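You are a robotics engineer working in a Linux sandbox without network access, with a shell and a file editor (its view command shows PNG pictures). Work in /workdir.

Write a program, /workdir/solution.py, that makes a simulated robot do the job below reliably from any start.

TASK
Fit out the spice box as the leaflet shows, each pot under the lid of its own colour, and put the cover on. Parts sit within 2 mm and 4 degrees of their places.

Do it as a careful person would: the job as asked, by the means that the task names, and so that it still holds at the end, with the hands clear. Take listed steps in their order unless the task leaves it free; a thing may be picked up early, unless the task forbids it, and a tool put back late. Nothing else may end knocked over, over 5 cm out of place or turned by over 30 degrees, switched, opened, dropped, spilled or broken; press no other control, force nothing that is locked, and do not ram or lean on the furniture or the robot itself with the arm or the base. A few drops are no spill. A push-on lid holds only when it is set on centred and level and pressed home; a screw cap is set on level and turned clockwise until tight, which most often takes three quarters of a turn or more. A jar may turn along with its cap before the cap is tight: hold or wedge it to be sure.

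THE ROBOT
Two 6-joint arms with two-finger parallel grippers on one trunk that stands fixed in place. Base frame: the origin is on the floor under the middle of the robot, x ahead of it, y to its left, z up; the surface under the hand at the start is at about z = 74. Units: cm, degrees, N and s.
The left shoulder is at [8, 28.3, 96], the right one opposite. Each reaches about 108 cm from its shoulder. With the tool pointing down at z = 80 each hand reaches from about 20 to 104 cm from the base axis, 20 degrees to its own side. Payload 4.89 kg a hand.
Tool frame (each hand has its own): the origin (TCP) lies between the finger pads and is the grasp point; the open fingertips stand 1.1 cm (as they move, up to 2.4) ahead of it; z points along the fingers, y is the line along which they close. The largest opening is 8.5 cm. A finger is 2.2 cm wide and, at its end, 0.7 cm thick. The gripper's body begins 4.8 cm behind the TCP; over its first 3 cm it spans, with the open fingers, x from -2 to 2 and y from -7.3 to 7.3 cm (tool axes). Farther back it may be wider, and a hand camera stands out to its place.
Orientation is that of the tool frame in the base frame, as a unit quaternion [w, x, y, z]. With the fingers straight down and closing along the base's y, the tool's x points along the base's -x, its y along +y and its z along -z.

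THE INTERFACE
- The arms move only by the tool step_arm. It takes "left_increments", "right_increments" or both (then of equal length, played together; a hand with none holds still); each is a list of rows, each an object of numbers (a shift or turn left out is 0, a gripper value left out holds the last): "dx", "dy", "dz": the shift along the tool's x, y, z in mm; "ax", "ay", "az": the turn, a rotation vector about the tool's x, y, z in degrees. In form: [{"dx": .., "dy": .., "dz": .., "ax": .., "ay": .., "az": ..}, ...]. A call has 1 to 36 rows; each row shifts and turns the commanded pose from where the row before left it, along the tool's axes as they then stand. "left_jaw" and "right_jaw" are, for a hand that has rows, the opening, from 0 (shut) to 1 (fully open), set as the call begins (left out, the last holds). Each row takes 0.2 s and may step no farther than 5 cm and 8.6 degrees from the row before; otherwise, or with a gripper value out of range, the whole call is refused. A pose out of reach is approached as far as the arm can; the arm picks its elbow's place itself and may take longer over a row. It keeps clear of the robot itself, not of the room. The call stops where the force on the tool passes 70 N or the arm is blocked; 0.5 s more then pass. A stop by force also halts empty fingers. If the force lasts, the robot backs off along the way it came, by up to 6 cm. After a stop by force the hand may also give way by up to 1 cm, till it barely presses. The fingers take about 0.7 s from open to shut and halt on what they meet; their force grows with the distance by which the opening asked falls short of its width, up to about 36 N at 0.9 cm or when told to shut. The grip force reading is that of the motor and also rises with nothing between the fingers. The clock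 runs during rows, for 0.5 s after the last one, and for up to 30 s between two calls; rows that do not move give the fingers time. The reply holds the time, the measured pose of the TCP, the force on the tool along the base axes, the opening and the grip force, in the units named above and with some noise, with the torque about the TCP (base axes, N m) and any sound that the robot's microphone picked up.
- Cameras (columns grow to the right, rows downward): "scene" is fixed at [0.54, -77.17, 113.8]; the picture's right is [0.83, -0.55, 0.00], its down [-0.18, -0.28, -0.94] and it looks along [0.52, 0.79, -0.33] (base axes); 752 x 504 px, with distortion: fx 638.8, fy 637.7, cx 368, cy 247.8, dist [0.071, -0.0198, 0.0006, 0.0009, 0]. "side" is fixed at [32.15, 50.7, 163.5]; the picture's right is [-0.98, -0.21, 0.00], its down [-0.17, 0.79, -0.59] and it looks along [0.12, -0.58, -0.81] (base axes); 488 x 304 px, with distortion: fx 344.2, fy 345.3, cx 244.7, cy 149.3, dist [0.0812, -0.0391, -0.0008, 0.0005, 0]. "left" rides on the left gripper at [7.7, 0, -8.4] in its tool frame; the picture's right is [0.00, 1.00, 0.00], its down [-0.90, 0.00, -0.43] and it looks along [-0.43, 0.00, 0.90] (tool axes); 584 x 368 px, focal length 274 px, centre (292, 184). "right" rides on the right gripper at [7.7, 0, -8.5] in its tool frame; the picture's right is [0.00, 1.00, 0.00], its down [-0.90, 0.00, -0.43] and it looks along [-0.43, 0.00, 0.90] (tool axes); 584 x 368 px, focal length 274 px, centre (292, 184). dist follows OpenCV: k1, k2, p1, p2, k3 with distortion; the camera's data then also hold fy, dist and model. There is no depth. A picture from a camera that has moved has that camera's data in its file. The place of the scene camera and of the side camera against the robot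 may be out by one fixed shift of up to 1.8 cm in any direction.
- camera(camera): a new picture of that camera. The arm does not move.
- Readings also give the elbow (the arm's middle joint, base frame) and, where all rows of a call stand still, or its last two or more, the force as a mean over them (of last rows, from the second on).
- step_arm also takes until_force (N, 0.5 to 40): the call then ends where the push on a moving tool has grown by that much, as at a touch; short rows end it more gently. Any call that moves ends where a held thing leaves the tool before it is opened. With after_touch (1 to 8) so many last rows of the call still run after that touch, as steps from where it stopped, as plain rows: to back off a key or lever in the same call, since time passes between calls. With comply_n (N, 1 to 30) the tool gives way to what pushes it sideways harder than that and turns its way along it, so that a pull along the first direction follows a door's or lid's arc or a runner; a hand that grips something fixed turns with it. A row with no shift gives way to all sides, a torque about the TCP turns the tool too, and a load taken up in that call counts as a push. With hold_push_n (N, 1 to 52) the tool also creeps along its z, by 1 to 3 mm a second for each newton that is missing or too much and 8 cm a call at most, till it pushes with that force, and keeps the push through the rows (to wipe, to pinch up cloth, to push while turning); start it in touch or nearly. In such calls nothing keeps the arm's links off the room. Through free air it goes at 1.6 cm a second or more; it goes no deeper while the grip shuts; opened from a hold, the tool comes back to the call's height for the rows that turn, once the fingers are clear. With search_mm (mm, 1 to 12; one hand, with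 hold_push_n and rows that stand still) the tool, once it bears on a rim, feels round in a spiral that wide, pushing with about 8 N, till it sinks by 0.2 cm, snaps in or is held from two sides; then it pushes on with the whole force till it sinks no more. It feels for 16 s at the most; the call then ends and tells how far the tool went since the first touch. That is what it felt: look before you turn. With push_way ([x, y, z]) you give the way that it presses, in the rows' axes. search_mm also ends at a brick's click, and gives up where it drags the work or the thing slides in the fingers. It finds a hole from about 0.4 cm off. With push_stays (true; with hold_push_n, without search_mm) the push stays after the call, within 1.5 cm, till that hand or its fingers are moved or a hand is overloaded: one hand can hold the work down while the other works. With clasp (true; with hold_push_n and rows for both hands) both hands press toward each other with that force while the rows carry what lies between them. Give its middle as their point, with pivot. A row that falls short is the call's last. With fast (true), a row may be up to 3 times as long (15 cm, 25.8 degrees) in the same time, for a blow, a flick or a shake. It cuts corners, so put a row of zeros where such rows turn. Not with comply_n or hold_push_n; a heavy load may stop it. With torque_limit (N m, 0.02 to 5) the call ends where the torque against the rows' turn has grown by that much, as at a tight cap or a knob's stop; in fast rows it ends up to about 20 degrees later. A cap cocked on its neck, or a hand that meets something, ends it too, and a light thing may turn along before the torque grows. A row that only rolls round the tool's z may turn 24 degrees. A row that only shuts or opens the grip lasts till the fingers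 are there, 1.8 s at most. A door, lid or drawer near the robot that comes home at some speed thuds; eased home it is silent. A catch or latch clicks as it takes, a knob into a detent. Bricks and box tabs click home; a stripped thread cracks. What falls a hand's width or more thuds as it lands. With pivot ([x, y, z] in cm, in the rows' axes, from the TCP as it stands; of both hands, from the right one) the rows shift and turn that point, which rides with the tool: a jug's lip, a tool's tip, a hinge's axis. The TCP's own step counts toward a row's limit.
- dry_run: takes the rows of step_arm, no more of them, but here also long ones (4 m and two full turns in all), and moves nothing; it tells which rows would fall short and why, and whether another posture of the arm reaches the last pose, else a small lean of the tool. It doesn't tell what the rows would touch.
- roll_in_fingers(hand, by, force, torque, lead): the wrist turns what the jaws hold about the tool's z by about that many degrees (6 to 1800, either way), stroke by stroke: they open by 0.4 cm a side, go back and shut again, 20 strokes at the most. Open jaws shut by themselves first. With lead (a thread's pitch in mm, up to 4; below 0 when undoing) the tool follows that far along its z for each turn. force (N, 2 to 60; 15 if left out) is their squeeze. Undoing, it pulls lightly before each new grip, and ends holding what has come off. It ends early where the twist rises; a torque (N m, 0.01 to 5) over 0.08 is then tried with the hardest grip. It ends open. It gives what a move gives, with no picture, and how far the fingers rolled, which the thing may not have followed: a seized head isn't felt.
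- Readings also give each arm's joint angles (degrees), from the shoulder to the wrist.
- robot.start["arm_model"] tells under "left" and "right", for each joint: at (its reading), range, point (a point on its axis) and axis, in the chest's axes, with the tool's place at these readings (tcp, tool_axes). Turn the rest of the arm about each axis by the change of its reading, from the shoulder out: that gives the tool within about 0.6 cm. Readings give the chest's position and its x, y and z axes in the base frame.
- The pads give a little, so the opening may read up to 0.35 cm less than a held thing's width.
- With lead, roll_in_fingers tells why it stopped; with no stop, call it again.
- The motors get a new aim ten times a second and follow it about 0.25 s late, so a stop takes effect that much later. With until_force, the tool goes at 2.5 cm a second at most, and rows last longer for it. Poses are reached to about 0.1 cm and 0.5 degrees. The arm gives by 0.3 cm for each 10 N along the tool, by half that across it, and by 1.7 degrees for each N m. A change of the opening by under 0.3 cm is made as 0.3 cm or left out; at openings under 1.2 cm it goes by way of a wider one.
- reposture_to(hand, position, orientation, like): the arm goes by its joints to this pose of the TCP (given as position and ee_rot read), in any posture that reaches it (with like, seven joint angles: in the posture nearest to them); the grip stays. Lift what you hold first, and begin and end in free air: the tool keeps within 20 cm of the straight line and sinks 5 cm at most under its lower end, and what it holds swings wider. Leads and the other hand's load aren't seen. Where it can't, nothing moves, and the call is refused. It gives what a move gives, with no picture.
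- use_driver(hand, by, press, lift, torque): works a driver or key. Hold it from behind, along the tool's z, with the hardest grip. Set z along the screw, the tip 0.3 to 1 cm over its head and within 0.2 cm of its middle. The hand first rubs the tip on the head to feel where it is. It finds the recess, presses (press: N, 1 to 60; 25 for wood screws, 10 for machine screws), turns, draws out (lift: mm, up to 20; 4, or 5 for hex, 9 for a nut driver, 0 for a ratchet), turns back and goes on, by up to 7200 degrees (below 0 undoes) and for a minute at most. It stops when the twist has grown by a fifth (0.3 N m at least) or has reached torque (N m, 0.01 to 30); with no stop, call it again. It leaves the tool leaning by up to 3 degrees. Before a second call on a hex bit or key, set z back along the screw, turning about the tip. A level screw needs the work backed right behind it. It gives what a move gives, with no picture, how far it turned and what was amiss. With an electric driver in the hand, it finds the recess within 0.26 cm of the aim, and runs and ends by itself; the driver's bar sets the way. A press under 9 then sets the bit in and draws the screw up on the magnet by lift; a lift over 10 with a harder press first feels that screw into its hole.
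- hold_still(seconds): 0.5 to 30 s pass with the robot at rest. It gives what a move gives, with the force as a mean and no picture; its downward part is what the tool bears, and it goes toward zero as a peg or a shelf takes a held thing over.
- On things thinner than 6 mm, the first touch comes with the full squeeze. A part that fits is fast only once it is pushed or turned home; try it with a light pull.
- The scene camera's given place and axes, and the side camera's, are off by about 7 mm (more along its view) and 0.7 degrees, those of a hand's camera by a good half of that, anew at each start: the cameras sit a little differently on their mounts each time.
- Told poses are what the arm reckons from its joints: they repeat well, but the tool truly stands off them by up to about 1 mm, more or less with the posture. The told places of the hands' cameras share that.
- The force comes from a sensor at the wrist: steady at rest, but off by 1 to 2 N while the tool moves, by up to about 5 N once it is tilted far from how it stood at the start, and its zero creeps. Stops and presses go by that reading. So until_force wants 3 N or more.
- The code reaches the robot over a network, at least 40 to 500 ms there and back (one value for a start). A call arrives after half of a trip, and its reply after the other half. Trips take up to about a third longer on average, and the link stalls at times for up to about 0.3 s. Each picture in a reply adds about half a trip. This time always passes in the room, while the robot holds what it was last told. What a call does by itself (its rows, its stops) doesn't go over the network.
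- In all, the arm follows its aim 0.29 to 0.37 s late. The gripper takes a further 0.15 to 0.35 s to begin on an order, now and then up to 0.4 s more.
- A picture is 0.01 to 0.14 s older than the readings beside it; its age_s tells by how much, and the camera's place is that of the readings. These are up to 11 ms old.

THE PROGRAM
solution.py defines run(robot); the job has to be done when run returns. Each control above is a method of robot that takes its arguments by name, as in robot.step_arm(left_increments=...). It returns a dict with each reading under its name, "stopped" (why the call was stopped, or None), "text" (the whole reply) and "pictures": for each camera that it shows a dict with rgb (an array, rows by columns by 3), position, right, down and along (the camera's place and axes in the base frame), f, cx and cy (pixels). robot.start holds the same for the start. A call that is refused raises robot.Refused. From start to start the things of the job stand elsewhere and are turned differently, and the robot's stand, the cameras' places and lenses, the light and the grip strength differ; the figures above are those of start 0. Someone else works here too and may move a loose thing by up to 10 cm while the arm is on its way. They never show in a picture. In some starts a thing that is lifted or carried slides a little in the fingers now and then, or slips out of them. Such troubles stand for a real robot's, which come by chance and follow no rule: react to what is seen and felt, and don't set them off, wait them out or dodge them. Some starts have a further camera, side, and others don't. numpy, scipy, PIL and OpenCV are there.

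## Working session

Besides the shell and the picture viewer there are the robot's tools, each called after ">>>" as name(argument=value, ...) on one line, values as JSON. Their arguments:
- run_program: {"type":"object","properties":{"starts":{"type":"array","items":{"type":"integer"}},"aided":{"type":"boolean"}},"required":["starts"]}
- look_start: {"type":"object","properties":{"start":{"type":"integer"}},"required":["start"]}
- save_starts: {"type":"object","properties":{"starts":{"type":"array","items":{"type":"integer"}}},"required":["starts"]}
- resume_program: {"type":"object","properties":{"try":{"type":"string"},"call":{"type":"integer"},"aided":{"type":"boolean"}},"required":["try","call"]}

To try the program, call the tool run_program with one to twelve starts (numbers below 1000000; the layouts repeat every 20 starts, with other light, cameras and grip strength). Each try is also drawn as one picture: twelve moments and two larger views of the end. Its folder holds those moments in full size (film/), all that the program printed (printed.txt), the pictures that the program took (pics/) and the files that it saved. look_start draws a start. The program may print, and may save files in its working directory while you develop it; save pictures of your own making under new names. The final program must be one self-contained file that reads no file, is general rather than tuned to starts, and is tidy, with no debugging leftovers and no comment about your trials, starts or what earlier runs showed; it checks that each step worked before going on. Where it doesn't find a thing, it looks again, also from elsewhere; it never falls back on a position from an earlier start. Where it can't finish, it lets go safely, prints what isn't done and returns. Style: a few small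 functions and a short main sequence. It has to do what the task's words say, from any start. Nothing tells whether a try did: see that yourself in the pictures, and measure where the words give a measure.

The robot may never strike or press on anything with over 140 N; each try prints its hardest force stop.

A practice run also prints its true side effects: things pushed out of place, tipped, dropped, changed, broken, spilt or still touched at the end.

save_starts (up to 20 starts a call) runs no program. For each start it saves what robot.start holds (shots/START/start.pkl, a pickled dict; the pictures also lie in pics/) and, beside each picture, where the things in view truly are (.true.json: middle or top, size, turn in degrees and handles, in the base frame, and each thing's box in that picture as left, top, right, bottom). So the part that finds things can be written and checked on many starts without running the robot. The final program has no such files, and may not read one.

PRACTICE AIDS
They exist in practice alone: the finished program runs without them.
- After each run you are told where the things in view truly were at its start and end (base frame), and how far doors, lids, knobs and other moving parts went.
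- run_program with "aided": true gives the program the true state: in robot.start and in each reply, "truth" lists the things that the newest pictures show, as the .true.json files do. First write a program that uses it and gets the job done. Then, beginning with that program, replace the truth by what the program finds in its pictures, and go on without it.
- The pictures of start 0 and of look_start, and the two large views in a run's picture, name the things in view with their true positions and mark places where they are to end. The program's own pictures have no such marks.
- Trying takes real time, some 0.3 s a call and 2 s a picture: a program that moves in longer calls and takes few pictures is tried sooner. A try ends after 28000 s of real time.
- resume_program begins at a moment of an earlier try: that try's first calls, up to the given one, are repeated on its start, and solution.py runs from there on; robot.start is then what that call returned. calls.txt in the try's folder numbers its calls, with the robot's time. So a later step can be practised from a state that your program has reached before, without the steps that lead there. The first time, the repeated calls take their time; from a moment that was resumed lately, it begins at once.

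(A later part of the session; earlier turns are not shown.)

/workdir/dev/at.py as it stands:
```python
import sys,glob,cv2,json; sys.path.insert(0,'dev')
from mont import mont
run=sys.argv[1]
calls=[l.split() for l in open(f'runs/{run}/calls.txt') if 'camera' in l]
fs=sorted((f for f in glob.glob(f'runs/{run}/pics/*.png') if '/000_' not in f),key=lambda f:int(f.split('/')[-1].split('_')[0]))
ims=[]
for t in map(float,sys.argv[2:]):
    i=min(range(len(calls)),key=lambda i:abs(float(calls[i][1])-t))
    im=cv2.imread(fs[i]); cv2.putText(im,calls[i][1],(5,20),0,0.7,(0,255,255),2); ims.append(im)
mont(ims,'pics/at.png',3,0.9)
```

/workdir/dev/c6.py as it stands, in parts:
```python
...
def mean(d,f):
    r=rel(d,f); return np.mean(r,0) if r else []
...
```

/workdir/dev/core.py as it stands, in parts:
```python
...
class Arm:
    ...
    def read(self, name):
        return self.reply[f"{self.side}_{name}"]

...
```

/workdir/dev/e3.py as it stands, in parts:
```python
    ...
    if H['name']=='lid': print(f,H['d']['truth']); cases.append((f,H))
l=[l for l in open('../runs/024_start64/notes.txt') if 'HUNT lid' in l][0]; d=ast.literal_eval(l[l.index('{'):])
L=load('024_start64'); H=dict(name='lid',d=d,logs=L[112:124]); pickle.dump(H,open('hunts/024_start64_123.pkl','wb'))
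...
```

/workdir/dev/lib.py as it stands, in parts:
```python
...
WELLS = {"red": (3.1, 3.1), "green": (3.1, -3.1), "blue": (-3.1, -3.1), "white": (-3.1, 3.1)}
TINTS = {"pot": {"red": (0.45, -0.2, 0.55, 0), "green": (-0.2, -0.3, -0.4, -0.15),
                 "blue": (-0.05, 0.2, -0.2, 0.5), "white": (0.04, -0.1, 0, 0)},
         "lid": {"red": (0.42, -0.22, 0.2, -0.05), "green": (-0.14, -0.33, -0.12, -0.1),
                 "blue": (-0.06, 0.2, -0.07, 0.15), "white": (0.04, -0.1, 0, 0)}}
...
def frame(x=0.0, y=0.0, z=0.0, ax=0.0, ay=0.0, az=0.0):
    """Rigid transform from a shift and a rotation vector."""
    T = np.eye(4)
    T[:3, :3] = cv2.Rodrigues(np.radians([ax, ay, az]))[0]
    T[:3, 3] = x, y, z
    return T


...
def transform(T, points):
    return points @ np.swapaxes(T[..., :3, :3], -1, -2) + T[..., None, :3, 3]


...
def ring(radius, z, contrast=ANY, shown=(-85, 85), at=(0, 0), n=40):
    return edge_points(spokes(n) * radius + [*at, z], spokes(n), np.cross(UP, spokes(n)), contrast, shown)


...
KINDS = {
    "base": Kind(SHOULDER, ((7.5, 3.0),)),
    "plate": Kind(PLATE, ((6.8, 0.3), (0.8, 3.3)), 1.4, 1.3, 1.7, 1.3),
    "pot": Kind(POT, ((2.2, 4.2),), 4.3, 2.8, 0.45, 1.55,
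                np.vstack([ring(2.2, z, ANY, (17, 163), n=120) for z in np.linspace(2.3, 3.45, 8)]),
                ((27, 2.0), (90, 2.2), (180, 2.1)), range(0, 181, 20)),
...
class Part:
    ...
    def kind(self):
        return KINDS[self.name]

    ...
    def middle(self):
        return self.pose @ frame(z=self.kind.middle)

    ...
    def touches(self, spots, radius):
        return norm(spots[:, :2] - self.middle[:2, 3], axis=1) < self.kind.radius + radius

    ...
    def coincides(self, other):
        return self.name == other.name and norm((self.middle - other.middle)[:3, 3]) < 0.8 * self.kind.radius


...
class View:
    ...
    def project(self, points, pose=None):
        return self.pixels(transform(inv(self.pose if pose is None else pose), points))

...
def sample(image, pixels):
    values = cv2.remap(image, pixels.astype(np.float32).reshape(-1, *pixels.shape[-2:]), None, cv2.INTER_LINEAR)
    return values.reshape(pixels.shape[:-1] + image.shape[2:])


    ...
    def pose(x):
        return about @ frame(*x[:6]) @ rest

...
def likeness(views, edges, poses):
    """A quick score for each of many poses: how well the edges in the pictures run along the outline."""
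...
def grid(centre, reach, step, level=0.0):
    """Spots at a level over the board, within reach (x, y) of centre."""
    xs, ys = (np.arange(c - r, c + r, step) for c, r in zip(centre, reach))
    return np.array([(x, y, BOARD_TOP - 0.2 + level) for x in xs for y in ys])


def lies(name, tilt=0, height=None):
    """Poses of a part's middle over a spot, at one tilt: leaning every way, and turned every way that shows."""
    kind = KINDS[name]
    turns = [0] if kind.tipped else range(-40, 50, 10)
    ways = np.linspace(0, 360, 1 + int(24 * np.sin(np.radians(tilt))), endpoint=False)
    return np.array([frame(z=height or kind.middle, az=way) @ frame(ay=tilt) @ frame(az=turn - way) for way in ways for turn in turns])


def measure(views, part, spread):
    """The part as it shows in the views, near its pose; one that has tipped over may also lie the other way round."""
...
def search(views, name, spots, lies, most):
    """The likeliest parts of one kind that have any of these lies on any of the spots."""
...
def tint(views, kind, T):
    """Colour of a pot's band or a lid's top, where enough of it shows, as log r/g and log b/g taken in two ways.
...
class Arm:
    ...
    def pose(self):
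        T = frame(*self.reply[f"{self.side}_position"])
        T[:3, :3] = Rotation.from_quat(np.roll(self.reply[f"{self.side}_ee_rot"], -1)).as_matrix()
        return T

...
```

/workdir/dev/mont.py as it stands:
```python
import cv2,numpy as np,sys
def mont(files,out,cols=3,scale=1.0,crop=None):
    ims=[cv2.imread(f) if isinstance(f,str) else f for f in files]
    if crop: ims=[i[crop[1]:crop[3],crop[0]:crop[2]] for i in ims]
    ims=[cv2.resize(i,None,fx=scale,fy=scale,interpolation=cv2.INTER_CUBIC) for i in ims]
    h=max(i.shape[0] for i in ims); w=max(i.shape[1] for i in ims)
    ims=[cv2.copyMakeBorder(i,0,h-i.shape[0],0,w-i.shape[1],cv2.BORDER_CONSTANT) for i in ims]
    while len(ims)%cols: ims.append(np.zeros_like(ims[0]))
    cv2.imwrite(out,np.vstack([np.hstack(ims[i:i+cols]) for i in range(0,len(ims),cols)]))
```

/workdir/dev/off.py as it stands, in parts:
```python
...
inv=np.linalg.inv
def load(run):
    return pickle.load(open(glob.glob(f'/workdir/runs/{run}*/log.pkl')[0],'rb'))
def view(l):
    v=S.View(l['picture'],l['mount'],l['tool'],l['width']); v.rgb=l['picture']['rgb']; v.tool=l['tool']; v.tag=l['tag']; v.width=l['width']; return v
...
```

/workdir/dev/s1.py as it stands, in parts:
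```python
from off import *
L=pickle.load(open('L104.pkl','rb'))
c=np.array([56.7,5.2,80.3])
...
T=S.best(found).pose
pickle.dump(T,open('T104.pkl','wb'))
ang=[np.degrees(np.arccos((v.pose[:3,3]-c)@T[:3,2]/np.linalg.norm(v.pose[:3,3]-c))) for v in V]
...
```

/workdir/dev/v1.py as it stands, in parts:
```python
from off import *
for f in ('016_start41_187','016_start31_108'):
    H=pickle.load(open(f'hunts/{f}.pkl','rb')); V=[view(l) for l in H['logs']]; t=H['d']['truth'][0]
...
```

View /workdir/pics/edge.png

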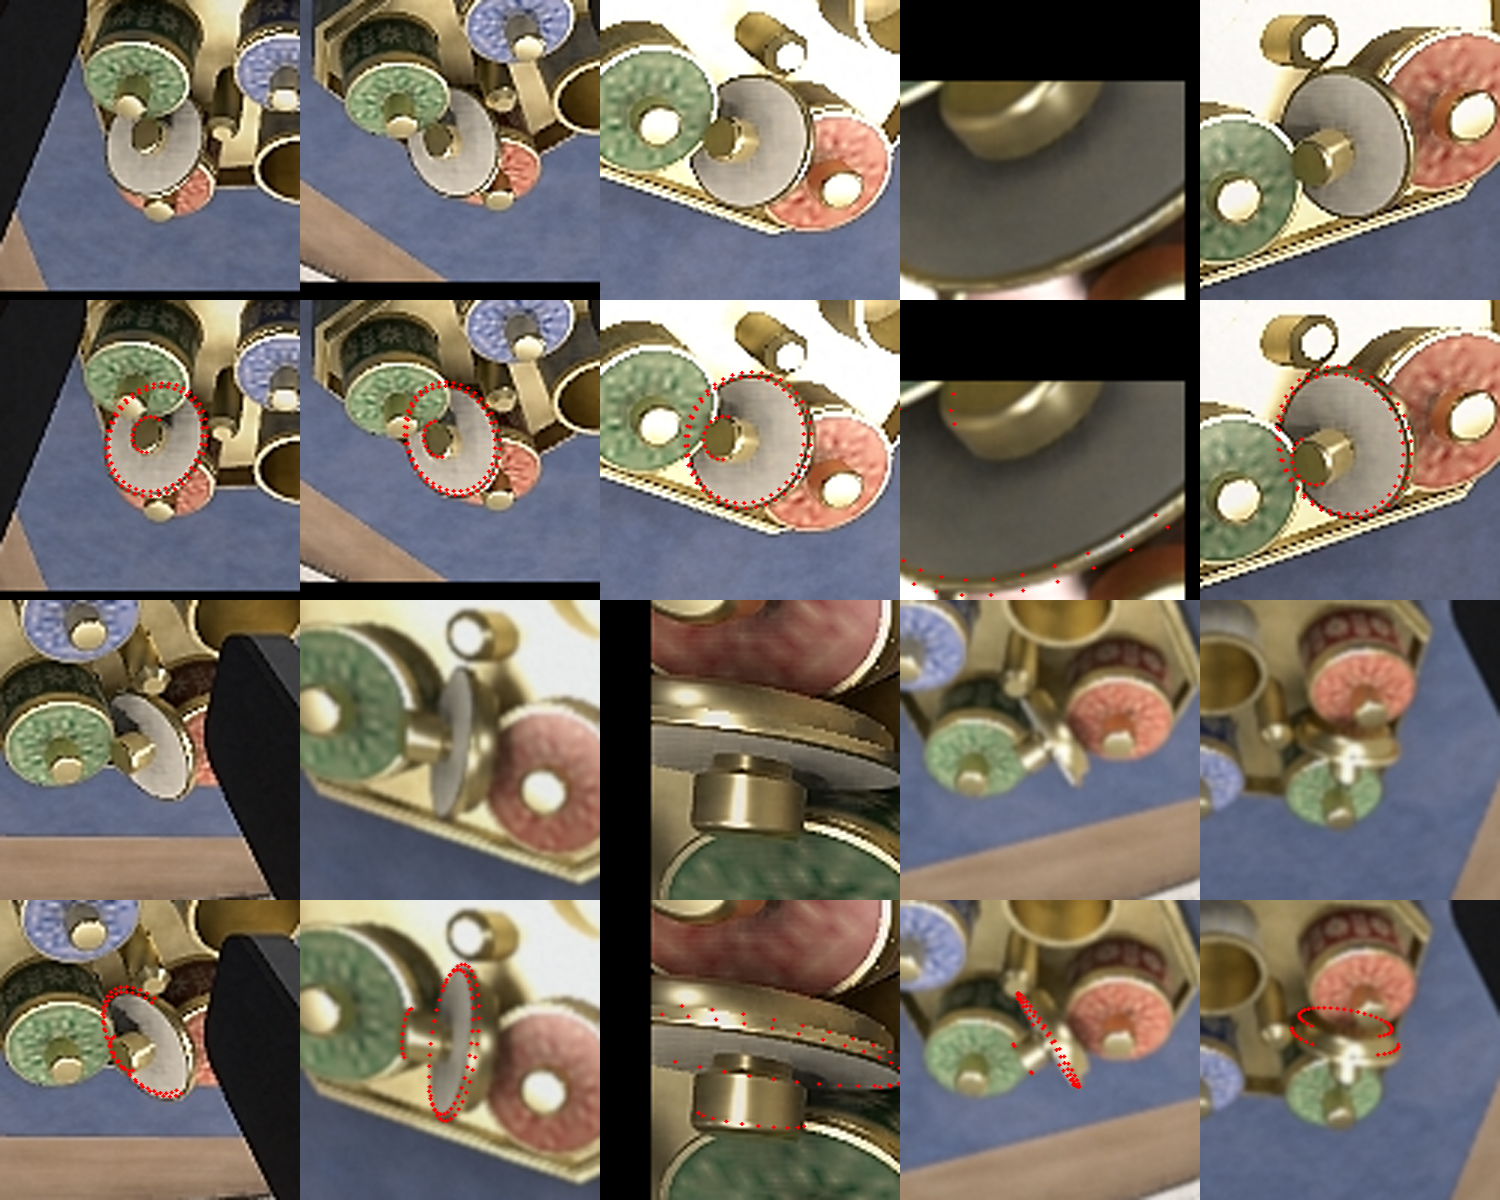

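```bash
cd /workdir/dev; cat > steepcases.py <<'E'
from off import *
import re
CASES=[]
def part(n,u): return S.Part(n,S.frame(*u))
for r,colour in (('015_start35','green'),('016_start31','red'),('016_start41','green'),('024_start64','green')):
    L=load(r); line=next(l for l in open(f'../runs/{r}/notes.txt') if 'HUNT lid' in l)
    p=int(re.search(r' p(\d+)',line).group(1)); d=eval(line[line.index('{'):])
    idx=[i for i in range(p+1) if 'survey' in L[i]['tag']][-12:]
    c=np.array(d['truth'][0]['centre'])
    CASES.append(dict(name=r,L=[L[i] for i in idx],known=d['known'],lost=d['trail'] if r!='015_start35' else [71,0,82],colour=colour,centre=c,tilt=d['truth'][0]['tilt']))
L=pickle.load(open('L104.pkl','rb')); T=pickle.load(open('T104.pkl','rb'))
b=np.array([53.6,4.92])
known=[('base',[*b,74.9,0,0,0]),('plate',[*b,76.6,0,0,0]),('cover',[66.2,-26.2,74.8,0,0,-20])]+[('pot',[*(b+w),75.35,0,0,0]) for w in S.WELLS.values()]+[('lid',[*(b+w),78.93,0,0,0]) for c,w in S.WELLS.items() if c!='white']
for a,z in ((700,740),(835,870),(995,1035)):
    CASES.append(dict(name=f'104_{a}',L=[l for l in L if a<l['t']<z],known=known,lost=[56.4,5,83],colour='white',centre=(T@S.frame(z=1.1))[:3,3],tilt=57))
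print([(c['name'],len(c['L'])) for c in CASES])
pickle.dump(CASES,open('STEEP.pkl','wb'))
E
python3 steepcases.py
cat > s2.py <<'E'
from off import *
import sys
from numpy.linalg import norm
CASES=pickle.load(open('STEEP.pkl','rb'))
if 'model' in sys.argv:
    S.KINDS['lid'].edges=np.vstack([S.ring(2.2, 0.87, S.DARKER), S.ring(2.03, 0.97, S.ONTO_BRASS, (-70, 85)), S.ring(0.68, 2.08, S.ANY, (-110, 6), n=20),
                 S.ring(2.2, 0.6, S.ANY, (65, 200)), S.ring(1.92, 0, S.ANY, (65, 260))])
for c in CASES:
    V=[view(l) for l in c['L']]; known=[S.Part(n,S.frame(*u)) for n,u in c['known']]
    lost=S.Part('lid',S.frame(*c['lost']))
    t0=time.time()
    spots=np.vstack([S.grid(lost.middle[:2,3],(11,11),.5,l) for l in np.arange(2,6.5,.65)])
    spots=spots[np.any([p.touches(spots,2.2) for p in known],0)]
    n=len(spots)
    for p in known:
        if p.name in('pot','lid'): spots=spots[(norm(spots[:,:2]-p.pose[:2,3],axis=1)>2.2)|(spots[:,2]>p.pose[2,3]+p.kind.bodies[0][1])]
    views=V if 'all' in sys.argv else V[6:] if lost.pose[1,3]>known[0].pose[1,3] else V[:6]
    out=[p for t in (55,70) for p in S.search(views,'lid',spots,S.lies('lid',t),5)]
    print(c['name'],c['centre'],c['tilt'],n,len(spots),round(time.time()-t0))
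    for p in sorted(out,key=lambda p:-p.support)[:5]:
        m=(p.pose@S.frame(z=1.1))[:3,3]
        print('   ','TRUE' if norm(m-c['centre'])<.8 else '    ',m,round(np.degrees(np.arccos(p.pose[2,2]))),round(p.support,2),p.tint,None if p.tint is None else round(norm(p.tint-S.TINTS['lid'][c['colour']]),2))
E
python3 s2.py all > s2a.txt & python3 s2.py all model > s2b.txt; wait; cat s2a.txt; echo; cat s2b.txt
```

```text
[('015_start35', 12), ('016_start31', 12), ('016_start41', 12), ('024_start64', 12), ('104_700', 12), ('104_835', 12), ('104_995', 12)]
015_start35 [75.6 -5.8 77.1] 70 8169 6929 28
         [61.63  2.71 80.49] 89 0.43 [ 0.06 -0.22  0.01 -0.03] 0.27
         [74.6   1.92 78.96] 62 0.4 [ 0.13 -0.42  0.03 -0.12] 0.32
         [74.67 -2.04 78.6 ] 60 0.39 [ 0.16 -0.43  0.09 -0.39] 0.48
         [74.41  0.34 79.33] 62 0.38 [ 0.14 -0.51  0.05 -0.21] 0.4
         [73.19  1.01 80.69] 106 0.33 [-0.1  -0.47  0.05 -0.21] 0.25
016_start31 [48.6 14.3 79.1] 70 6762 5587 26
         [45.67 13.28 79.83] 141 0.33 None None
         [51.62  7.33 79.86] 142 0.32 None None
         [45.67  6.97 79.71] 140 0.32 None None
         [51.66  7.02 79.73] 1 0 [ 0.27 -1.25  0.07 -0.31] 1.08
         [45.36 12.   80.95] 56 0 [ 0.22 -0.9   0.11 -0.41] 0.8
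016_start41 [70.1 -7.8 77.1] 68 7693 6453 28
         [74.95 -0.14 76.89] 66 0.49 [ 0.2  -0.56  0.1  -0.27] 0.5
         [62.26 -0.96 77.05] 85 0.44 [ 0.06 -0.11  0.02 -0.05] 0.34
         [74.22 -1.15 79.  ] 61 0.4 [ 0.2  -0.5   0.09 -0.24] 0.46
         [74.65  0.13 77.74] 61 0.39 [ 0.2  -0.51  0.11 -0.28] 0.48
         [65.08  2.67 80.9 ] 105 0.38 [ 0.16 -0.53 -0.03  0.17] 0.46
024_start64 [53.2 -2.8 77.1] 69 7266 6031 27
         [55.56  8.72 80.81] 78 0.34 [ 0.28 -0.32  0.16 -0.17] 0.51
         [50.21  2.2  80.84] 114 0.32 [ 0.18 -0.51  0.06 -0.2 ] 0.42
         [59.25  5.73 79.17] 61 0 [ 0.24 -0.71  0.09 -0.28] 0.61
         [59.79  4.66 77.57] 59 0 [ 0.24 -0.71  0.08 -0.32] 0.62
         [50.33  8.07 79.73] 1 0 [ 0.32 -1.14  0.09 -0.37] 0.99
104_700 [56.59  4.88 79.93] 57 8064 6854 29
         [45.78  6.   76.88] 110 0.43 [-0.09  0.22 -0.02  0.02] 0.34
         [46.75  3.85 78.71] 82 0.42 [0.01 0.06 0.01 0.02] 0.16
         [46.74  4.47 78.66] 81 0.41 [-0.01  0.07  0.01  0.02] 0.17
         [45.81  2.71 77.84] 99 0.37 [-0.01 -0.06 -0.   -0.05] 0.08
         [48.04  4.49 76.69] 71 0.37 [ 0.06 -0.18  0.06 -0.16] 0.19
104_835 [56.59  4.88 79.93] 57 8064 6854 27
         [47.57  5.24 76.97] 84 0.54 [ 0.04 -0.23  0.06 -0.09] 0.17
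    TRUE [56.58  4.93 80.06] 58 0.49 [ 0.03 -0.17  0.02 -0.06] 0.09
         [59.3   4.62 79.54] 62 0.46 [ 0.14 -0.39  0.06 -0.15] 0.35
         [59.82  6.89 78.23] 63 0.43 [ 0.08 -0.28  0.05 -0.09] 0.21
         [47.66  5.98 76.99] 62 0.41 [ 0.01 -0.1   0.05 -0.08] 0.1
104_995 [56.59  4.88 79.93] 57 8064 6854 28
         [47.58  4.98 76.92] 86 0.47 [ 0.05 -0.24  0.02 -0.04] 0.14
         [45.7   6.5  78.16] 99 0.4 [-0.03 -0.05 -0.01 -0.01] 0.09
         [50.52  1.88 80.22] 113 0.39 [ 0.02  0.08  0.06 -0.07] 0.2
         [46.8   5.08 78.75] 60 0.35 [-0.07  0.15 -0.    0.01] 0.27
         [50.64  7.71 78.61] 133 0.33 None None

015_start35 [75.6 -5.8 77.1] 70 8169 6929 28
         [62.77 -0.93 76.69] 83 0.46 [ 0.1  -0.36  0.06 -0.19] 0.31
         [63.61  4.21 77.49] 63 0.43 [ 0.11 -0.37  0.04 -0.13] 0.3
         [62.54  0.99 76.99] 87 0.41 [ 0.06 -0.29  0.04 -0.13] 0.26
         [63.43  4.15 77.64] 58 0.4 [ 0.13 -0.49  0.04 -0.14] 0.36
         [62.6   2.38 78.28] 71 0.4 [-0.09  0.17  0.   -0.03] 0.52
016_start31 [48.6 14.3 79.1] 70 6762 5587 26
         [45.69 13.02 79.75] 139 0.36 None None
         [54.66  8.13 78.91] 63 0.3 [ 0.06 -0.28 -0.    0.02] 0.43
         [54.67 11.62 78.99] 65 0.29 [ 0.04 -0.18 -0.01  0.06] 0.45
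         [55.66  8.14 77.74] 56 0.28 [-0.07  0.1  -0.02  0.02] 0.63
         [52.84  9.93 80.85] 104 0.24 [-0.08  0.14  0.01 -0.06] 0.64
016_start41 [70.1 -7.8 77.1] 68 7693 6453 28
         [62.39  1.07 76.83] 86 0.45 [ 0.09 -0.14  0.02 -0.04] 0.34
         [63.17 -3.5  77.3 ] 65 0.44 [ 0.11 -0.37  0.05 -0.13] 0.31
         [62.5  -2.37 78.39] 65 0.43 [ 0.05  0.07  0.03 -0.03] 0.48
         [62.39 -2.33 78.45] 61 0.43 [ 0.02  0.14  0.03 -0.01] 0.53
         [62.6   0.18 77.03] 56 0.42 [ 0.16 -0.44  0.04 -0.09] 0.36
024_start64 [53.2 -2.8 77.1] 69 7266 6031 27
         [48.04  6.62 77.17] 66 0.45 [ 0.08 -0.3   0.08 -0.2 ] 0.32
         [47.96  4.94 77.23] 68 0.42 [ 0.11 -0.35  0.09 -0.22] 0.35
         [47.98  4.2  77.37] 61 0.4 [ 0.13 -0.39  0.09 -0.23] 0.37
         [48.23  8.79 77.44] 62 0.4 [ 0.19 -0.47  0.08 -0.25] 0.43
         [47.8   8.16 77.82] 55 0.39 [ 0.19 -0.29  0.07 -0.19] 0.39
104_700 [56.59  4.88 79.93] 57 8064 6854 29
         [47.63  2.82 76.92] 88 0.43 [ 0.03 -0.25  0.05 -0.11] 0.19
         [47.61  3.12 77.14] 89 0.42 [ 0.04 -0.22  0.04 -0.08] 0.15
         [47.63  5.78 76.91] 89 0.42 [ 0.06 -0.18  0.04 -0.1 ] 0.14
         [48.02  5.82 77.32] 66 0.4 [ 0.1  -0.34  0.06 -0.16] 0.3
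         [47.55  4.51 76.98] 85 0.39 [ 0.05 -0.11  0.05 -0.07] 0.09
104_835 [56.59  4.88 79.93] 57 8064 6854 28
         [47.83  2.88 77.88] 67 0.48 [ 0.06 -0.19  0.05 -0.12] 0.17
         [47.5   6.6  76.91] 87 0.46 [ 0.07 -0.17  0.05 -0.07] 0.12
         [47.48  1.97 78.79] 63 0.44 [-0.03  0.12  0.03 -0.02] 0.23
         [48.05  5.33 77.2 ] 70 0.44 [ 0.08 -0.25  0.08 -0.17] 0.24
         [48.44  2.05 77.54] 64 0.43 [ 0.02 -0.03  0.07 -0.13] 0.17
104_995 [56.59  4.88 79.93] 57 8064 6854 28
         [47.56  6.84 77.01] 85 0.43 [ 0.1  -0.32  0.03 -0.07] 0.24
         [47.59  4.23 77.14] 86 0.42 [ 0.07 -0.28  0.04 -0.06] 0.2
         [47.48  8.82 76.56] 113 0.42 [ 0.09 -0.3   0.01 -0.06] 0.22
         [48.05  4.7  77.2 ] 70 0.39 [ 0.1  -0.32  0.04 -0.09] 0.25
         [48.54  9.54 78.05] 62 0.39 [ 0.07 -0.26  0.03 -0.08] 0.19
```

```bash
cd /workdir/dev; cat > s3.py <<'E'
from off import *
import sys
from numpy.linalg import norm
CASES=pickle.load(open('STEEP.pkl','rb'))
A=int(sys.argv[1])
S.KINDS['lid'].edges=np.vstack([S.ring(2.2, 0.87, S.DARKER,(-A,A)), S.ring(2.03, 0.97, S.ONTO_BRASS, (-min(A,70), A)), S.ring(0.68, 2.08, S.ANY, (-85, 6), n=20),
                 S.ring(2.2, 0.6, S.ANY, (110, 200)), S.ring(1.92, 0, S.ANY, (110, 260))])
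def depth(points,known):
    d=74.0-points[...,2]
    for p in known:
        l=S.transform(inv(p.pose),points)
        r=norm(l[...,:2],axis=-1)
        if p.name=='base':
            r=np.maximum(abs(l[...,:2]).max(-1),abs(l[...,:2]).sum(-1)/2**.5-1.2); d=np.maximum(d,np.minimum(6.6-r,2.4-l[...,2])); d=np.maximum(d,-l[...,2])
        elif p.name!='plate':
            for R,h in p.kind.bodies: d=np.maximum(d,np.minimum(R-r,h-l[...,2]))
    return d.max(-1)
for c in CASES:
    V=[view(l) for l in c['L']]; known=[S.Part(n,S.frame(*u)) for n,u in c['known']]
    lost=S.Part('lid',S.frame(*c['lost']))
    t0=time.time()
    spots=np.vstack([S.grid(lost.middle[:2,3],(11,11),.4,l) for l in np.arange(1.8,6.0,.5)])
    spots=spots[np.any([p.touches(spots,1) for p in known],0)]
    kind=S.KINDS['lid']; out=[]
    for t in (55,70):
        lies=S.lies('lid',t)
        middles, poses = (spots[:, None] + lies[:, :3, 3]).reshape(-1, 3), np.tile(lies @ S.frame(z=-kind.middle), (len(spots), 1, 1))
        poses[:, :3, 3] += np.repeat(spots, len(lies), 0)
        near=[p for p in known if norm(p.pose[:2,3]-lost.pose[:2,3])<20]
        d=depth(S.transform(poses,kind.edges[:40:5,:3]),near); ok=(d<.45)&(d>-.3)
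        n=len(poses); poses,middles=poses[ok],middles[ok]
        scores=S.likeness(V,kind.edges[::3],poses)
        for k in range(5):
            i=scores.argmax(); sc=scores[i]; scores[norm(middles-middles[i],axis=1)<1.6]=-1
            p=S.measure(V,S.Part('lid',poses[i]),(.4,.4,.5,16,16,3)); p.sc=(k,round(sc,2)); p.d=depth(S.transform(p.pose,kind.edges[:40:5,:3]),near); out.append(p)
    print(c['name'],c['centre'],c['tilt'],n,len(poses),round(time.time()-t0))
    for k,p in enumerate(sorted(out,key=lambda p:-p.support)):
        m=(p.pose@S.frame(z=1.1))[:3,3]
        if k<3 or norm(m-c['centre'])<.8: print('   ','TRUE' if norm(m-c['centre'])<.8 else '    ',m,round(np.degrees(np.arccos(p.pose[2,2]))),round(p.support,2),p.sc,p.d.round(2),p.tint,None if p.tint is None else round(norm(p.tint-S.TINTS['lid'][c['colour']]),2))
E
python3 s3.py 85 > s2a.txt & python3 s3.py 60 > s2b.txt; wait; cat s2a.txt; echo; cat s2b.txt
```

```text
015_start35 [75.6 -5.8 77.1] 70 292698 78821 22
         [65.44  3.26 79.93] 0 0.7 (0, np.float64(0.48)) 0.09 [-0.09  0.25 -0.1   0.21] 0.66
         [71.55 -2.88 79.97] 2 0.55 (2, np.float64(0.42)) 0.07 [ 0.02 -0.08  0.   -0.01] 0.33
         [71.68  3.27 79.99] 3 0.54 (4, np.float64(0.39)) 0.04 [ 0.46 -0.21  0.27 -0.04] 0.73
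016_start31 [48.6 14.3 79.1] 70 251298 68224 20
         [51.66  6.99 78.53] 172 0.45 (4, np.float64(0.35)) 0.03 None None
         [45.37  7.04 78.67] 164 0.42 (2, np.float64(0.38)) 0.09 None None
         [51.67  7.03 79.7 ] 1 0 (0, np.float64(0.46)) 0.07 [ 0.28 -1.23  0.07 -0.31] 1.06
016_start41 [70.1 -7.8 77.1] 68 284211 78237 21
         [71.46  3.05 79.94] 1 0.62 (2, np.float64(0.42)) -0.02 [ 0.44 -0.2   0.2  -0.04] 0.68
         [74.5  -0.34 78.15] 61 0.45 (3, np.float64(0.42)) 0.01 [ 0.19 -0.52  0.1  -0.28] 0.48
         [74.66 -0.29 77.9 ] 65 0.43 (4, np.float64(0.34)) -0.03 [ 0.19 -0.54  0.1  -0.26] 0.48
024_start64 [53.2 -2.8 77.1] 69 268479 71818 21
         [50.38  8.04 78.59] 166 0.36 (2, np.float64(0.37)) 0.09 None None
         [50.33  8.06 79.71] 1 0 (0, np.float64(0.5)) 0.12 [ 0.31 -1.14  0.09 -0.37] 0.99
         [59.34  5.36 78.85] 60 0 (1, np.float64(0.43)) -0.22 [ 0.25 -0.76  0.11 -0.36] 0.67
104_700 [56.59  4.88 79.93] 57 293112 77987 20
         [46.69  6.51 78.88] 80 0.46 (4, np.float64(0.37)) -0.08 [-0.03  0.11  0.01  0.01] 0.22
         [45.51  5.9  77.47] 110 0.45 (3, np.float64(0.36)) -0.52 [-0.1   0.2  -0.02  0.  ] 0.34
         [45.51  4.46 77.49] 110 0.43 (2, np.float64(0.38)) -0.52 [-0.05  0.21 -0.01  0.01] 0.33
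104_835 [56.59  4.88 79.93] 57 293112 77987 20
         [50.49  1.89 79.99] 2 0.8 (0, np.float64(0.4)) 0.07 [-0.04  0.21 -0.07  0.17] 0.37
         [56.77  1.78 79.99] 1 0.64 (4, np.float64(0.38)) 0.07 [-0.13 -0.32 -0.14 -0.12] 0.33
         [56.75  8.13 79.95] 1 0.54 (3, np.float64(0.38)) 0.11 [ 0.38 -0.22  0.16 -0.09] 0.4
    TRUE [56.4   4.73 80.44] 73 0.41 (3, np.float64(0.34)) -0.35 [ 0.03 -0.19  0.01 -0.04] 0.1
104_995 [56.59  4.88 79.93] 57 293112 77987 21
         [56.81  8.02 79.73] 5 0.47 (2, np.float64(0.38)) 0.1 [ 0.44 -0.23  0.18 -0.07] 0.47
         [55.41  8.49 78.9 ] 64 0.43 (3, np.float64(0.31)) 0.44 [ 0.38 -0.3   0.33 -0.26] 0.58
    TRUE [56.85  5.36 79.4 ] 61 0.41 (4, np.float64(0.31)) -0.06 [ 0.03 -0.34  0.   -0.04] 0.24

015_start35 [75.6 -5.8 77.1] 70 292698 78821 22
         [65.44  3.26 79.93] 0 0.7 (0, np.float64(0.5)) 0.09 [-0.08  0.25 -0.1   0.22] 0.66
         [71.67  3.26 80.  ] 3 0.52 (3, np.float64(0.4)) 0.04 [ 0.46 -0.21  0.27 -0.04] 0.73
         [64.98  4.56 81.25] 78 0.48 (0, np.float64(0.44)) 0.46 [-0.02  0.01 -0.    0.03] 0.4
016_start31 [48.6 14.3 79.1] 70 251298 68224 21
         [51.69  6.97 78.44] 174 0.43 (2, np.float64(0.41)) 0.03 None None
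         [45.37  7.04 78.67] 164 0.42 (4, np.float64(0.37)) 0.09 None None
         [51.67  7.03 79.7 ] 2 0 (0, np.float64(0.5)) 0.07 [ 0.28 -1.24  0.07 -0.32] 1.07
016_start41 [70.1 -7.8 77.1] 68 284211 78237 21
         [71.46  3.05 79.94] 0 0.63 (2, np.float64(0.38)) -0.02 [ 0.44 -0.2   0.2  -0.04] 0.68
         [71.46  3.05 79.94] 1 0.62 (3, np.float64(0.42)) -0.02 [ 0.44 -0.2   0.2  -0.04] 0.68
         [65.15 -4.4  78.91] 62 0.4 (4, np.float64(0.36)) 0.3 [ 0.1  -0.13  0.09 -0.17] 0.38
024_start64 [53.2 -2.8 77.1] 69 268479 71818 21
         [56.42  8.13 79.91] 1 0.59 (3, np.float64(0.41)) -0.0 [ 0.52 -0.29  0.28 -0.08] 0.77
         [55.66  8.84 80.52] 85 0.4 (3, np.float64(0.37)) 0.9 [ 0.41 -0.35  0.24 -0.25] 0.68
         [50.55  0.53 78.96] 66 0.38 (2, np.float64(0.39)) 0.23 [ 0.07 -0.27  0.03 -0.09] 0.26
104_700 [56.59  4.88 79.93] 57 293112 77987 20
         [50.53  1.89 79.97] 1 0.76 (2, np.float64(0.39)) 0.07 [-0.04  0.2  -0.06  0.16] 0.36
         [56.78  1.76 79.95] 1 0.59 (3, np.float64(0.38)) 0.1 [-0.14 -0.32 -0.11 -0.13] 0.34
         [50.49  2.28 78.67] 110 0.46 (4, np.float64(0.32)) 0.68 [ 0.06 -0.17  0.04 -0.12] 0.15
104_835 [56.59  4.88 79.93] 57 293112 77987 20
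         [50.5   1.89 79.99] 1 0.8 (0, np.float64(0.42)) 0.07 [-0.04  0.21 -0.08  0.18] 0.37
         [56.77  1.78 79.99] 1 0.64 (2, np.float64(0.41)) 0.08 [-0.14 -0.32 -0.14 -0.12] 0.34
         [56.75  8.13 79.95] 1 0.55 (4, np.float64(0.38)) 0.11 [ 0.38 -0.22  0.16 -0.09] 0.4
104_995 [56.59  4.88 79.93] 57 293112 77987 21
         [50.52  1.89 79.94] 1 0.72 (3, np.float64(0.38)) 0.07 [-0.04  0.2  -0.06  0.15] 0.35
         [56.75  8.14 79.93] 1 0.57 (1, np.float64(0.42)) 0.12 [ 0.44 -0.23  0.19 -0.06] 0.47
         [56.12  1.09 78.62] 52 0.51 (4, np.float64(0.34)) 0.54 [-0.01 -0.4  -0.03 -0.37] 0.48
    TRUE [56.85  5.35 79.41] 61 0.42 (4, np.float64(0.31)) -0.07 [ 0.03 -0.34  0.   -0.04] 0.24
```

```bash
cd /workdir; python3 - <<'E'
import glob,re,numpy as np
n=0
for f in sorted(glob.glob('runs/*/notes.txt')):
    L=open(f).read().splitlines()
    if any('DROP' in l or 'UPSET' in l for l in L): continue
    n+=1; base=step=None
    for l in L:
        if 'calibrated' in l: base=np.array(re.search(r'\[(.*?)\]',l).group(1).split(),float)
        m=re.search(r'STEP (\w+) (\w+)',l)
        if m: step=m.groups()
        if 'STOPPED' in l and 'left the tool' in l and base is not None:
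            p=np.array(re.findall(r'\[(.*?)\]',l)[-1].split(),float)
            print(f[5:17],step,'from box centre',(p[:2]-base[:2]).round(0))
print(n)
E
```

```text
007_start20/ ('lid', 'green') from box centre [-13. -38.]
008_start28/ ('pot', 'blue') from box centre [-17.  16.]
013_start28/ ('plate', 'None') from box centre [ 2. 16.]
013_start28/ ('cover', 'None') from box centre [ 10. -21.]
014_start32/ ('plate', 'None') from box centre [13. 30.]
014_start32/ ('cover', 'None') from box centre [ 11. -33.]
014_start37/ ('lid', 'white') from box centre [-6. 16.]
014_start37/ ('cover', 'None') from box centre [ 4. -7.]
014_start40/ ('plate', 'None') from box centre [ 6. 28.]
020_start42/ ('pot', 'blue') from box centre [-11.  10.]
020_start42/ ('pot', 'blue') from box centre [-13.   4.]
020_start46/ ('pot', 'red') from box centre [ -9. -32.]
020_start47/ ('pot', 'blue') from box centre [ -7. -12.]
020_start47/ ('pot', 'white') from box centre [  1. -15.]
020_start47/ ('lid', 'green') from box centre [3. 0.]
022_start52/ ('pot', 'blue') from box centre [-6. -0.]
022_start52/ ('lid', 'white') from box centre [-3.  4.]
022_start58/ ('pot', 'blue') from box centre [3. 4.]
022_start59/ ('pot', 'red') from box centre [-5. -9.]
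022_start59/ ('pot', 'red') from box centre [ -8. -14.]
023_start69/ ('pot', 'red') from box centre [ 12. -13.]
023_start73/ ('cover', 'None') from box centre [  3. -13.]
026_start62/ None from box centre [-11.  10.]
027_start62/ ('pot', 'red') from box centre [ 8. -2.]
027_start62/ ('pot', 'white') from box centre [ -3. -14.]
027_start68/ None from box centre [21. -8.]
027_start68/ None from box centre [22. 29.]
028_start62/ None from box centre [-3. 29.]
028_start62/ ('pot', 'red') from box centre [-15. -10.]
029_start83/ ('plate', 'None') from box centre [ 7. 38.]
029_start89/ ('cover', 'None') from box centre [  2. -32.]
029_start91/ ('pot', 'white') from box centre [-12. -10.]
029_start91/ ('cover', 'None') from box centre [  1. -25.]
71
```

```bash
cd /workdir/dev; cat > s4.py <<'E'
from off import *
import sys
from numpy.linalg import norm
CASES=pickle.load(open('STEEP.pkl','rb'))
kind=S.KINDS['lid']
for c in CASES[int(sys.argv[1])::2]:
    V=[view(l) for l in c['L']]; known=[S.Part(n,S.frame(*u)) for n,u in c['known']]
    lost=S.Part('lid',S.frame(*c['lost']))
    t0=time.time(); out=[]
    spots=np.vstack([S.grid(lost.middle[:2,3],(11,11),.4,l) for l in np.arange(1.8,6.0,.8)])
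    spots=spots[np.any([p.touches(spots,1) for p in known],0)]
    for p in known:
        if p.name in('pot','lid'): spots=spots[norm(spots[:,:2]-p.pose[:2,3],axis=1)>2.2]
    lies=np.vstack([S.lies('lid',t) for t in (55,70)])
    for k,v in enumerate(V):
        eye=v.pose[:3,3]-spots.mean(0); eye/=norm(eye)
        facing=lies[lies[:,:3,2]@eye>np.cos(np.radians(50))]
        if len(facing):
            for p in S.search([v],'lid',spots,facing,3):
                p.k=k; out.append(p)
    print(c['name'],c['centre'],c['tilt'],len(spots),len(out),round(time.time()-t0))
    out=[p for p in out if not any(p.coincides(q) for q in known)]
    for k,p in enumerate(sorted(out,key=lambda p:-p.support)):
        m=(p.pose@S.frame(z=1.1))[:3,3]; true=norm(m-c['centre'])<1.5
        if k<4 or true: print('   ','TRUE' if true else '    ',k,m,round(np.degrees(np.arccos(p.pose[2,2]))),round(p.support,2),p.k,p.tint,None if p.tint is None else round(norm(p.tint-S.TINTS['lid'][c['colour']]),2))
E
python3 s4.py 0 > s2a.txt & python3 s4.py 1 > s2b.txt; wait; cat s2a.txt; echo; cat s2b.txt
```

```text
015_start35 [75.6 -5.8 77.1] 70 6168 36 10
         0 [65.49  1.51 78.96] 65 0.78 8 [-0.07  0.24 -0.02  0.02] 0.6
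         1 [72.34 -1.95 78.44] 95 0.7 4 [ 0.08 -0.24  0.04 -0.17] 0.3
         2 [71.87 -3.8  77.87] 61 0.7 7 [ 0.02 -0.11  0.03 -0.1 ] 0.31
         3 [73.41 -4.45 77.14] 92 0.66 6 [ 0.07 -0.29  0.03 -0.14] 0.27
    TRUE 4 [75.68 -5.63 77.33] 70 0.61 2 [-0.21 -0.23 -0.15 -0.05] 0.13
016_start41 [70.1 -7.8 77.1] 68 5928 36 10
    TRUE 0 [69.97 -8.13 77.72] 69 0.8 2 [-0.11 -0.28 -0.08 -0.07] 0.08
         1 [63.23  0.56 79.19] 69 0.65 3 [ 0.12 -0.17  0.12 -0.28] 0.43
         2 [72.03  4.34 77.41] 56 0.63 1 [ 0.45 -0.2   0.25 -0.11] 0.71
         3 [68.76 -4.3  81.1 ] 47 0.61 0 [ 0.08 -0.56  0.04 -0.49] 0.52
104_700 [56.59  4.88 79.93] 57 6228 36 11
         0 [50.89  3.1  78.26] 90 0.7 4 [-0.02  0.17  0.01  0.01] 0.27
         1 [51.95  2.47 77.54] 63 0.66 0 [-0.03  0.2  -0.06  0.13] 0.34
         2 [47.38  5.99 81.14] 87 0.66 0 [ 0.2  -0.27  0.13 -0.38] 0.46
         3 [51.34  3.23 78.38] 104 0.65 3 [ 0.04 -0.18  0.02 -0.11] 0.14
    TRUE 16 [56.58  4.86 79.98] 66 0.51 1 [ 0.07 -0.13  0.01 -0.01] 0.04
104_995 [56.59  4.88 79.93] 57 6228 36 9
         0 [58.14  8.93 77.97] 92 0.67 0 [ 0.49 -0.26  0.24 -0.18] 0.57
         1 [51.94  0.84 77.31] 77 0.66 6 [-0.04  0.07 -0.01 -0.01] 0.19
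         2 [47.16  7.82 81.5 ] 53 0.64 9 [ 0.13 -0.34  0.06 -0.21] 0.34
         3 [57.36  9.45 77.36] 65 0.6 1 [ 0.45 -0.26  0.33 -0.09] 0.55
    TRUE 6 [56.48  4.73 80.74] 58 0.53 1 [ 0.06 -0.13  0.01 -0.01] 0.04
    TRUE 7 [56.52  5.5  79.73] 63 0.53 4 [-0.01 -0.33  0.03 -0.11] 0.27
    TRUE 8 [56.74  5.11 79.21] 58 0.49 1 [ 0.07 -0.12  0.01 -0.01] 0.04

016_start31 [48.6 14.3 79.1] 70 5070 36 10
         0 [44.49  3.97 81.46] 46 0.71 4 [ 0.04 -0.22  0.05 -0.23] 0.45
         1 [51.56 17.52 80.9 ] 95 0.64 8 [ 0.44 -0.3   0.63 -0.43] 0.58
         2 [43.15  3.68 81.03] 82 0.62 7 [-0.11 -0.3  -0.11 -0.22] 0.64
         3 [48.75  6.24 81.46] 47 0.58 0 [-0.09 -0.57 -0.06 -0.55] 0.83
024_start64 [53.2 -2.8 77.1] 69 5514 36 9
         0 [49.09 -1.08 81.53] 47 0.62 4 [ 0.01 -0.12  0.01 -0.02] 0.3
         1 [58.21  7.3  77.26] 84 0.56 6 [ 0.5  -0.3   0.29 -0.21] 0.77
         2 [57.61  7.13 77.37] 74 0.56 10 [ 0.54 -0.32  0.37 -0.17] 0.84
         3 [50.69  4.13 77.1 ] 129 0.56 8 None None
    TRUE 14 [53.03 -1.99 76.28] 89 0 1 None None
    TRUE 22 [52.81 -3.7  77.34] 55 0 5 None None
104_835 [56.59  4.88 79.93] 57 6228 36 10
         0 [51.19  4.09 77.2 ] 90 0.62 4 [-0.02 -0.04  0.02 -0.05] 0.1
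         1 [57.96  3.03 77.48] 73 0.6 5 [-0.14 -0.34 -0.13 -0.18] 0.37
         2 [51.67  2.97 77.24] 62 0.59 5 [-0.03  0.21 -0.03  0.05] 0.32
         3 [47.73  3.34 82.39] 45 0.57 6 [ 0.04  0.04 -0.06  0.28] 0.32
```

```bash
cd /workdir/dev; cat > s4.py <<'E'
from off import *
import sys
from numpy.linalg import norm
CASES=pickle.load(open('STEEP.pkl','rb'))
kind=S.KINDS['lid']
def tinted(v,points,tint):
    logs=np.log(v.image+4)
    return S.sample(cv2.blur(np.float32(norm(logs[...,::2]-logs[...,1:2]-tint[:2],axis=2)<0.17),(21,21)),v.project(points))
for c in CASES[int(sys.argv[1])::2]:
    V=[view(l) for l in c['L']]; known=[S.Part(n,S.frame(*u)) for n,u in c['known']]
    lost=S.Part('lid',S.frame(*c['lost'])); tint=np.array(S.TINTS['lid'][c['colour']])
    t0=time.time(); out=[]
    spots=np.vstack([S.grid(lost.middle[:2,3],(11,11),.5,l) for l in np.arange(0,6.5,.65)])
    spots=spots[np.any([p.touches(spots,2.2) for p in known],0)]
    for p in known: spots=spots[(norm(spots-p.pose[:3,3],axis=1)>2)|(p.name!='lid')]
    spots=spots[spots[:,2]>74.9+0.5]
    lies=np.vstack([S.lies('lid',t) for t in (55,70)]); ns=[]
    for k,v in enumerate(V):
        eye=v.pose[:3,3]-lost.pose[:3,3]
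        facing=lies[lies[:,:3,2]@eye>0.6*norm(eye)]; sp=spots[tinted(v,spots+1.1*S.UP,tint)>float(sys.argv[2])]; ns.append(len(sp))
        if len(facing) and len(sp):
            for p in S.search([v],'lid',sp,facing,5):
                p.k=k; out.append(p)
    print(c['name'],c['centre'],c['tilt'],len(spots),ns,len(out),round(time.time()-t0))
    out=[p for p in out if not any(p.coincides(q) for q in known) and p.tint is not None and p.steep_ and norm(p.tint-tint)<.2] if 0 else [p for p in out if not any(p.coincides(q) for q in known) and p.tint is not None and norm(p.tint-tint)<.2 and p.support>.35 and -.1<p.pose[2,2]<.75]
    print(len(out))
    for k,p in enumerate(sorted(out,key=lambda p:-p.support)):
        m=(p.pose@S.frame(z=1.1))[:3,3]; true=norm(m-c['centre'])<1.5
        if k<3 or true: print('   ','TRUE' if true else '    ',k,m,round(np.degrees(np.arccos(p.pose[2,2]))),round(p.support,2),p.k,p.tint,round(norm(p.tint-tint),2))
E
python3 s4.py 0 0.3 > s2a.txt & python3 s4.py 1 0.3 > s2b.txt; wait; cat s2a.txt; echo; cat s2b.txt
```

```text
015_start35 [75.6 -5.8 77.1] 70 8714 [22, 0, 109, 0, 136, 0, 0, 0, 0, 0, 111, 0] 20 2
2
         0 [74.86 -7.49 79.81] 71 0.56 2 [-0.2  -0.24 -0.15 -0.03] 0.14
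         1 [74.83 -7.51 79.48] 70 0.52 2 [-0.19 -0.23 -0.16 -0.03] 0.13
016_start41 [70.1 -7.8 77.1] 68 8587 [72, 187, 333, 0, 316, 241, 47, 0, 0, 0, 0, 0] 30 4
15
    TRUE 0 [70.07 -7.53 77.11] 66 0.85 2 [-0.14 -0.32 -0.07 -0.09] 0.05
    TRUE 1 [69.88 -7.98 77.38] 65 0.79 4 [-0.12 -0.25 -0.07 -0.04] 0.11
    TRUE 2 [69.77 -8.27 77.74] 67 0.74 4 [-0.13 -0.25 -0.07 -0.05] 0.11
    TRUE 4 [70.21 -7.67 76.76] 64 0.69 0 [-0.11 -0.19 -0.06 -0.04] 0.17
    TRUE 7 [70.05 -7.69 76.92] 60 0.65 5 [-0.14 -0.24 -0.14 -0.04] 0.11
    TRUE 9 [69.4  -8.09 78.07] 62 0.63 5 [-0.14 -0.22 -0.13 -0.03] 0.13
    TRUE 13 [69.96 -7.55 76.8 ] 63 0.48 1 [-0.06 -0.3  -0.07 -0.06] 0.11
104_700 [56.59  4.88 79.93] 57 8594 [3010, 3477, 470, 1579, 2824, 146, 3229, 2965, 439, 1555, 211, 1477] 60 10
13
         0 [50.43  8.66 76.82] 49 0.67 7 [-0.01 -0.02  0.01 -0.03] 0.1
         1 [58.81  7.96 77.59] 67 0.64 3 [-0.04 -0.25  0.03 -0.02] 0.17
         2 [49.53  8.33 77.1 ] 84 0.62 6 [ 0.1  -0.22  0.02 -0.01] 0.13
    TRUE 3 [55.92  4.07 80.67] 65 0.59 3 [ 0.02 -0.2   0.04 -0.01] 0.11
    TRUE 11 [56.93  5.28 78.9 ] 58 0.43 1 [ 0.07 -0.14  0.01 -0.04] 0.06
104_995 [56.59  4.88 79.93] 57 8594 [2599, 2990, 194, 395, 3800, 0, 2482, 2565, 923, 5530, 711, 1498] 55 8
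21
         0 [49.98  1.88 76.88] 67 0.67 0 [ 0.1  -0.16  0.03  0.06] 0.1
         1 [49.62  9.43 78.18] 81 0.62 10 [ 0.06 -0.19  0.06 -0.08] 0.14
         2 [48.41  4.07 81.68] 47 0.62 6 [ 0.01  0.02 -0.01  0.06] 0.14
    TRUE 10 [56.6   4.89 80.  ] 60 0.49 1 [ 0.06 -0.12  0.01 -0.01] 0.03
    TRUE 11 [56.61  5.01 79.88] 64 0.49 4 [-0.03 -0.24 -0.   -0.01] 0.16

016_start31 [48.6 14.3 79.1] 70 7725 [0, 0, 0, 0, 0, 0, 0, 0, 104, 26, 14, 0] 15 1
0
024_start64 [53.2 -2.8 77.1] 69 8103 [22, 116, 98, 483, 373, 0, 0, 0, 0, 0, 0, 0] 25 3
7
         0 [52.2  -4.64 79.4 ] 64 0.58 4 [-0.12 -0.19 -0.1  -0.06] 0.15
         1 [51.67 -4.1  78.73] 68 0.54 3 [-0.17 -0.34 -0.12 -0.08] 0.04
    TRUE 2 [53.18 -2.57 76.94] 64 0.51 4 [-0.17 -0.35 -0.06 -0.05] 0.08
    TRUE 3 [52.59 -3.48 78.18] 67 0.48 4 [-0.17 -0.35 -0.07 -0.06] 0.08
    TRUE 4 [52.5  -2.63 77.38] 49 0.47 3 [-0.13 -0.31 -0.16 -0.08] 0.05
    TRUE 5 [53.54 -2.84 77.99] 72 0.41 2 [-0.19 -0.36 -0.19 -0.09] 0.09
104_835 [56.59  4.88 79.93] 57 8594 [2256, 3497, 1406, 6110, 3863, 846, 2707, 2729, 159, 640, 0, 3513] 55 10
15
         0 [49.44  8.22 77.21] 81 0.57 6 [ 0.06 -0.19  0.04 -0.02] 0.1
         1 [50.96  3.77 77.57] 90 0.55 4 [ 0.02  0.02  0.01 -0.01] 0.12
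         2 [49.12  8.3  77.77] 82 0.53 6 [ 0.07 -0.19  0.04 -0.01] 0.1
    TRUE 3 [56.81  4.93 79.75] 62 0.49 0 [ 0.07 -0.1   0.   -0.02] 0.03
    TRUE 6 [56.89  5.29 79.33] 68 0.47 1 [ 0.06 -0.11  0.01 -0.02] 0.03
    TRUE 11 [56.36  4.38 81.29] 68 0.41 1 [ 0.06 -0.11  0.01 -0.01] 0.03
```

```bash
cd /workdir; for s in 033_start103 033_start106 033_start109 030_start97; do echo $s; awk '{k=($4=="camera")?"C":($4=="dry_run")?"D":($4=="step_arm")?"s":"h"; if(k!="s") printf "%s%d ", k, $2}' runs/$s/calls.txt | cut -d' ' -f27- | fold -w 230; echo; done
```

```text
033_start103
C125 C129 C134 C139 D139 C142 C154 C165 C173 C182 C190 C205 C209 C214 C218 D219 C222 C232 C252 C257 C262 C266 D267 C270 C280 C292 C309 C313 C318 C323 D323 C327 C338 C358 C362 C371 C376 D376 C379 C390 C409 C414 C422 C426 D427 C430 
C441 C453 C462 C470 C479 C488 C499 C511 D518 C536 C538 C541 C543 C546 C551 C557 C559 C562 C564 C567 C572 C597 C601 C606 C611 D611 C615 C625 C642 C646 C653 C658 D658 C662 C674 C690 C694 C699 C703 D704 C708 C719 C735 C739 C747 C751 
D752 C756 C766 C768 C771 C773 C776 C781 C788 C790 C793 C795 C798 C803 C822 C827 C832 C836 D837 C839 C850 C868 C872 C876 C881 C889 C894 D894 C897 C907 C922 C926 

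033_start106
C112 C117 D117 C120 C131 C148 C152 C160 C164 D164 C167 C178 C199 C203 C211 C215 D216 C219 C232 C234 C236 C238 C241 C246 C252 C254 C256 C258 C261 C265 C290 C294 D294 C298 C309 C317 C326 C333 C349 C353 C362 C366 D367 C370 C380 C399 
C403 C412 C416 D417 C420 C430 C442 C450 C459 C473 C478 C482 C487 D487 C490 C500 C517 C521 C529 C534 D534 C538 C547 C560 C564 C568 C573 D573 C577 C593 C595 C598 C600 C602 C607 C613 C615 C618 C620 C623 C627 C647 C652 D652 C655 C666 
C683 C687 C694 C698 D699 C701 C713 h720 C732 C736 C740 C744 C753 C757 D758 C760 C771 C785 C789 h795 

033_start109
C113 C117 D117 C120 C131 C148 C152 C160 C164 D165 C168 C178 C187 C208 C212 C220 C225 D225 C229 C239 C258 C263 C271 C276 D276 C279 C289 C310 C315 C323 C327 D328 C331 C347 C349 C351 C354 C356 C361 C367 C369 C371 C373 C376 C381 C403 
C407 D408 C411 C421 C434 C450 C455 C459 C464 D464 C468 C479 C493 C498 C504 C509 D509 C513 C524 C537 C541 C549 C553 D554 C557 C567 C582 C586 C590 C594 D595 C598 C609 C624 C628 C632 C636 C644 C648 D648 C652 C663 C677 C682 

030_start97
C122 C127 D127 C130 C141 C158 C162 h169 C172 C177 D177 C180 C190 C210 C214 h221 C224 C229 D229 C232 C243 C261 C265 C271 C276 D276 C279 C289 C309 C313 C318 C322 D323 C326 C336 C351 C355 h362 C366 C370 D371 C374 C384 C398 C402 C408 
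C412 D413 C416 C426 C440 C444 C449 C453 D453 C457 C472 C475 C477 C479 C482 C487 C493 C495 C498 C500 C503 C507 C528 C533 D533 C537 C554 C556 C559 C561 C564 C568 h577 C577 C579 C581 C584 C587 C591 C613 C617 D617 C621 C631 C647 C651 
C658 C663 D663 C668 C680 C694 C698 C703 C707 C715 C720 D720 C723 C734 h741 C751 C755 
```

```bash
cd /workdir; python3 dev/at.py 033_start103 414 422 430 441 453 462 479 511 536 597 601 615
```

```text
(no output)
```

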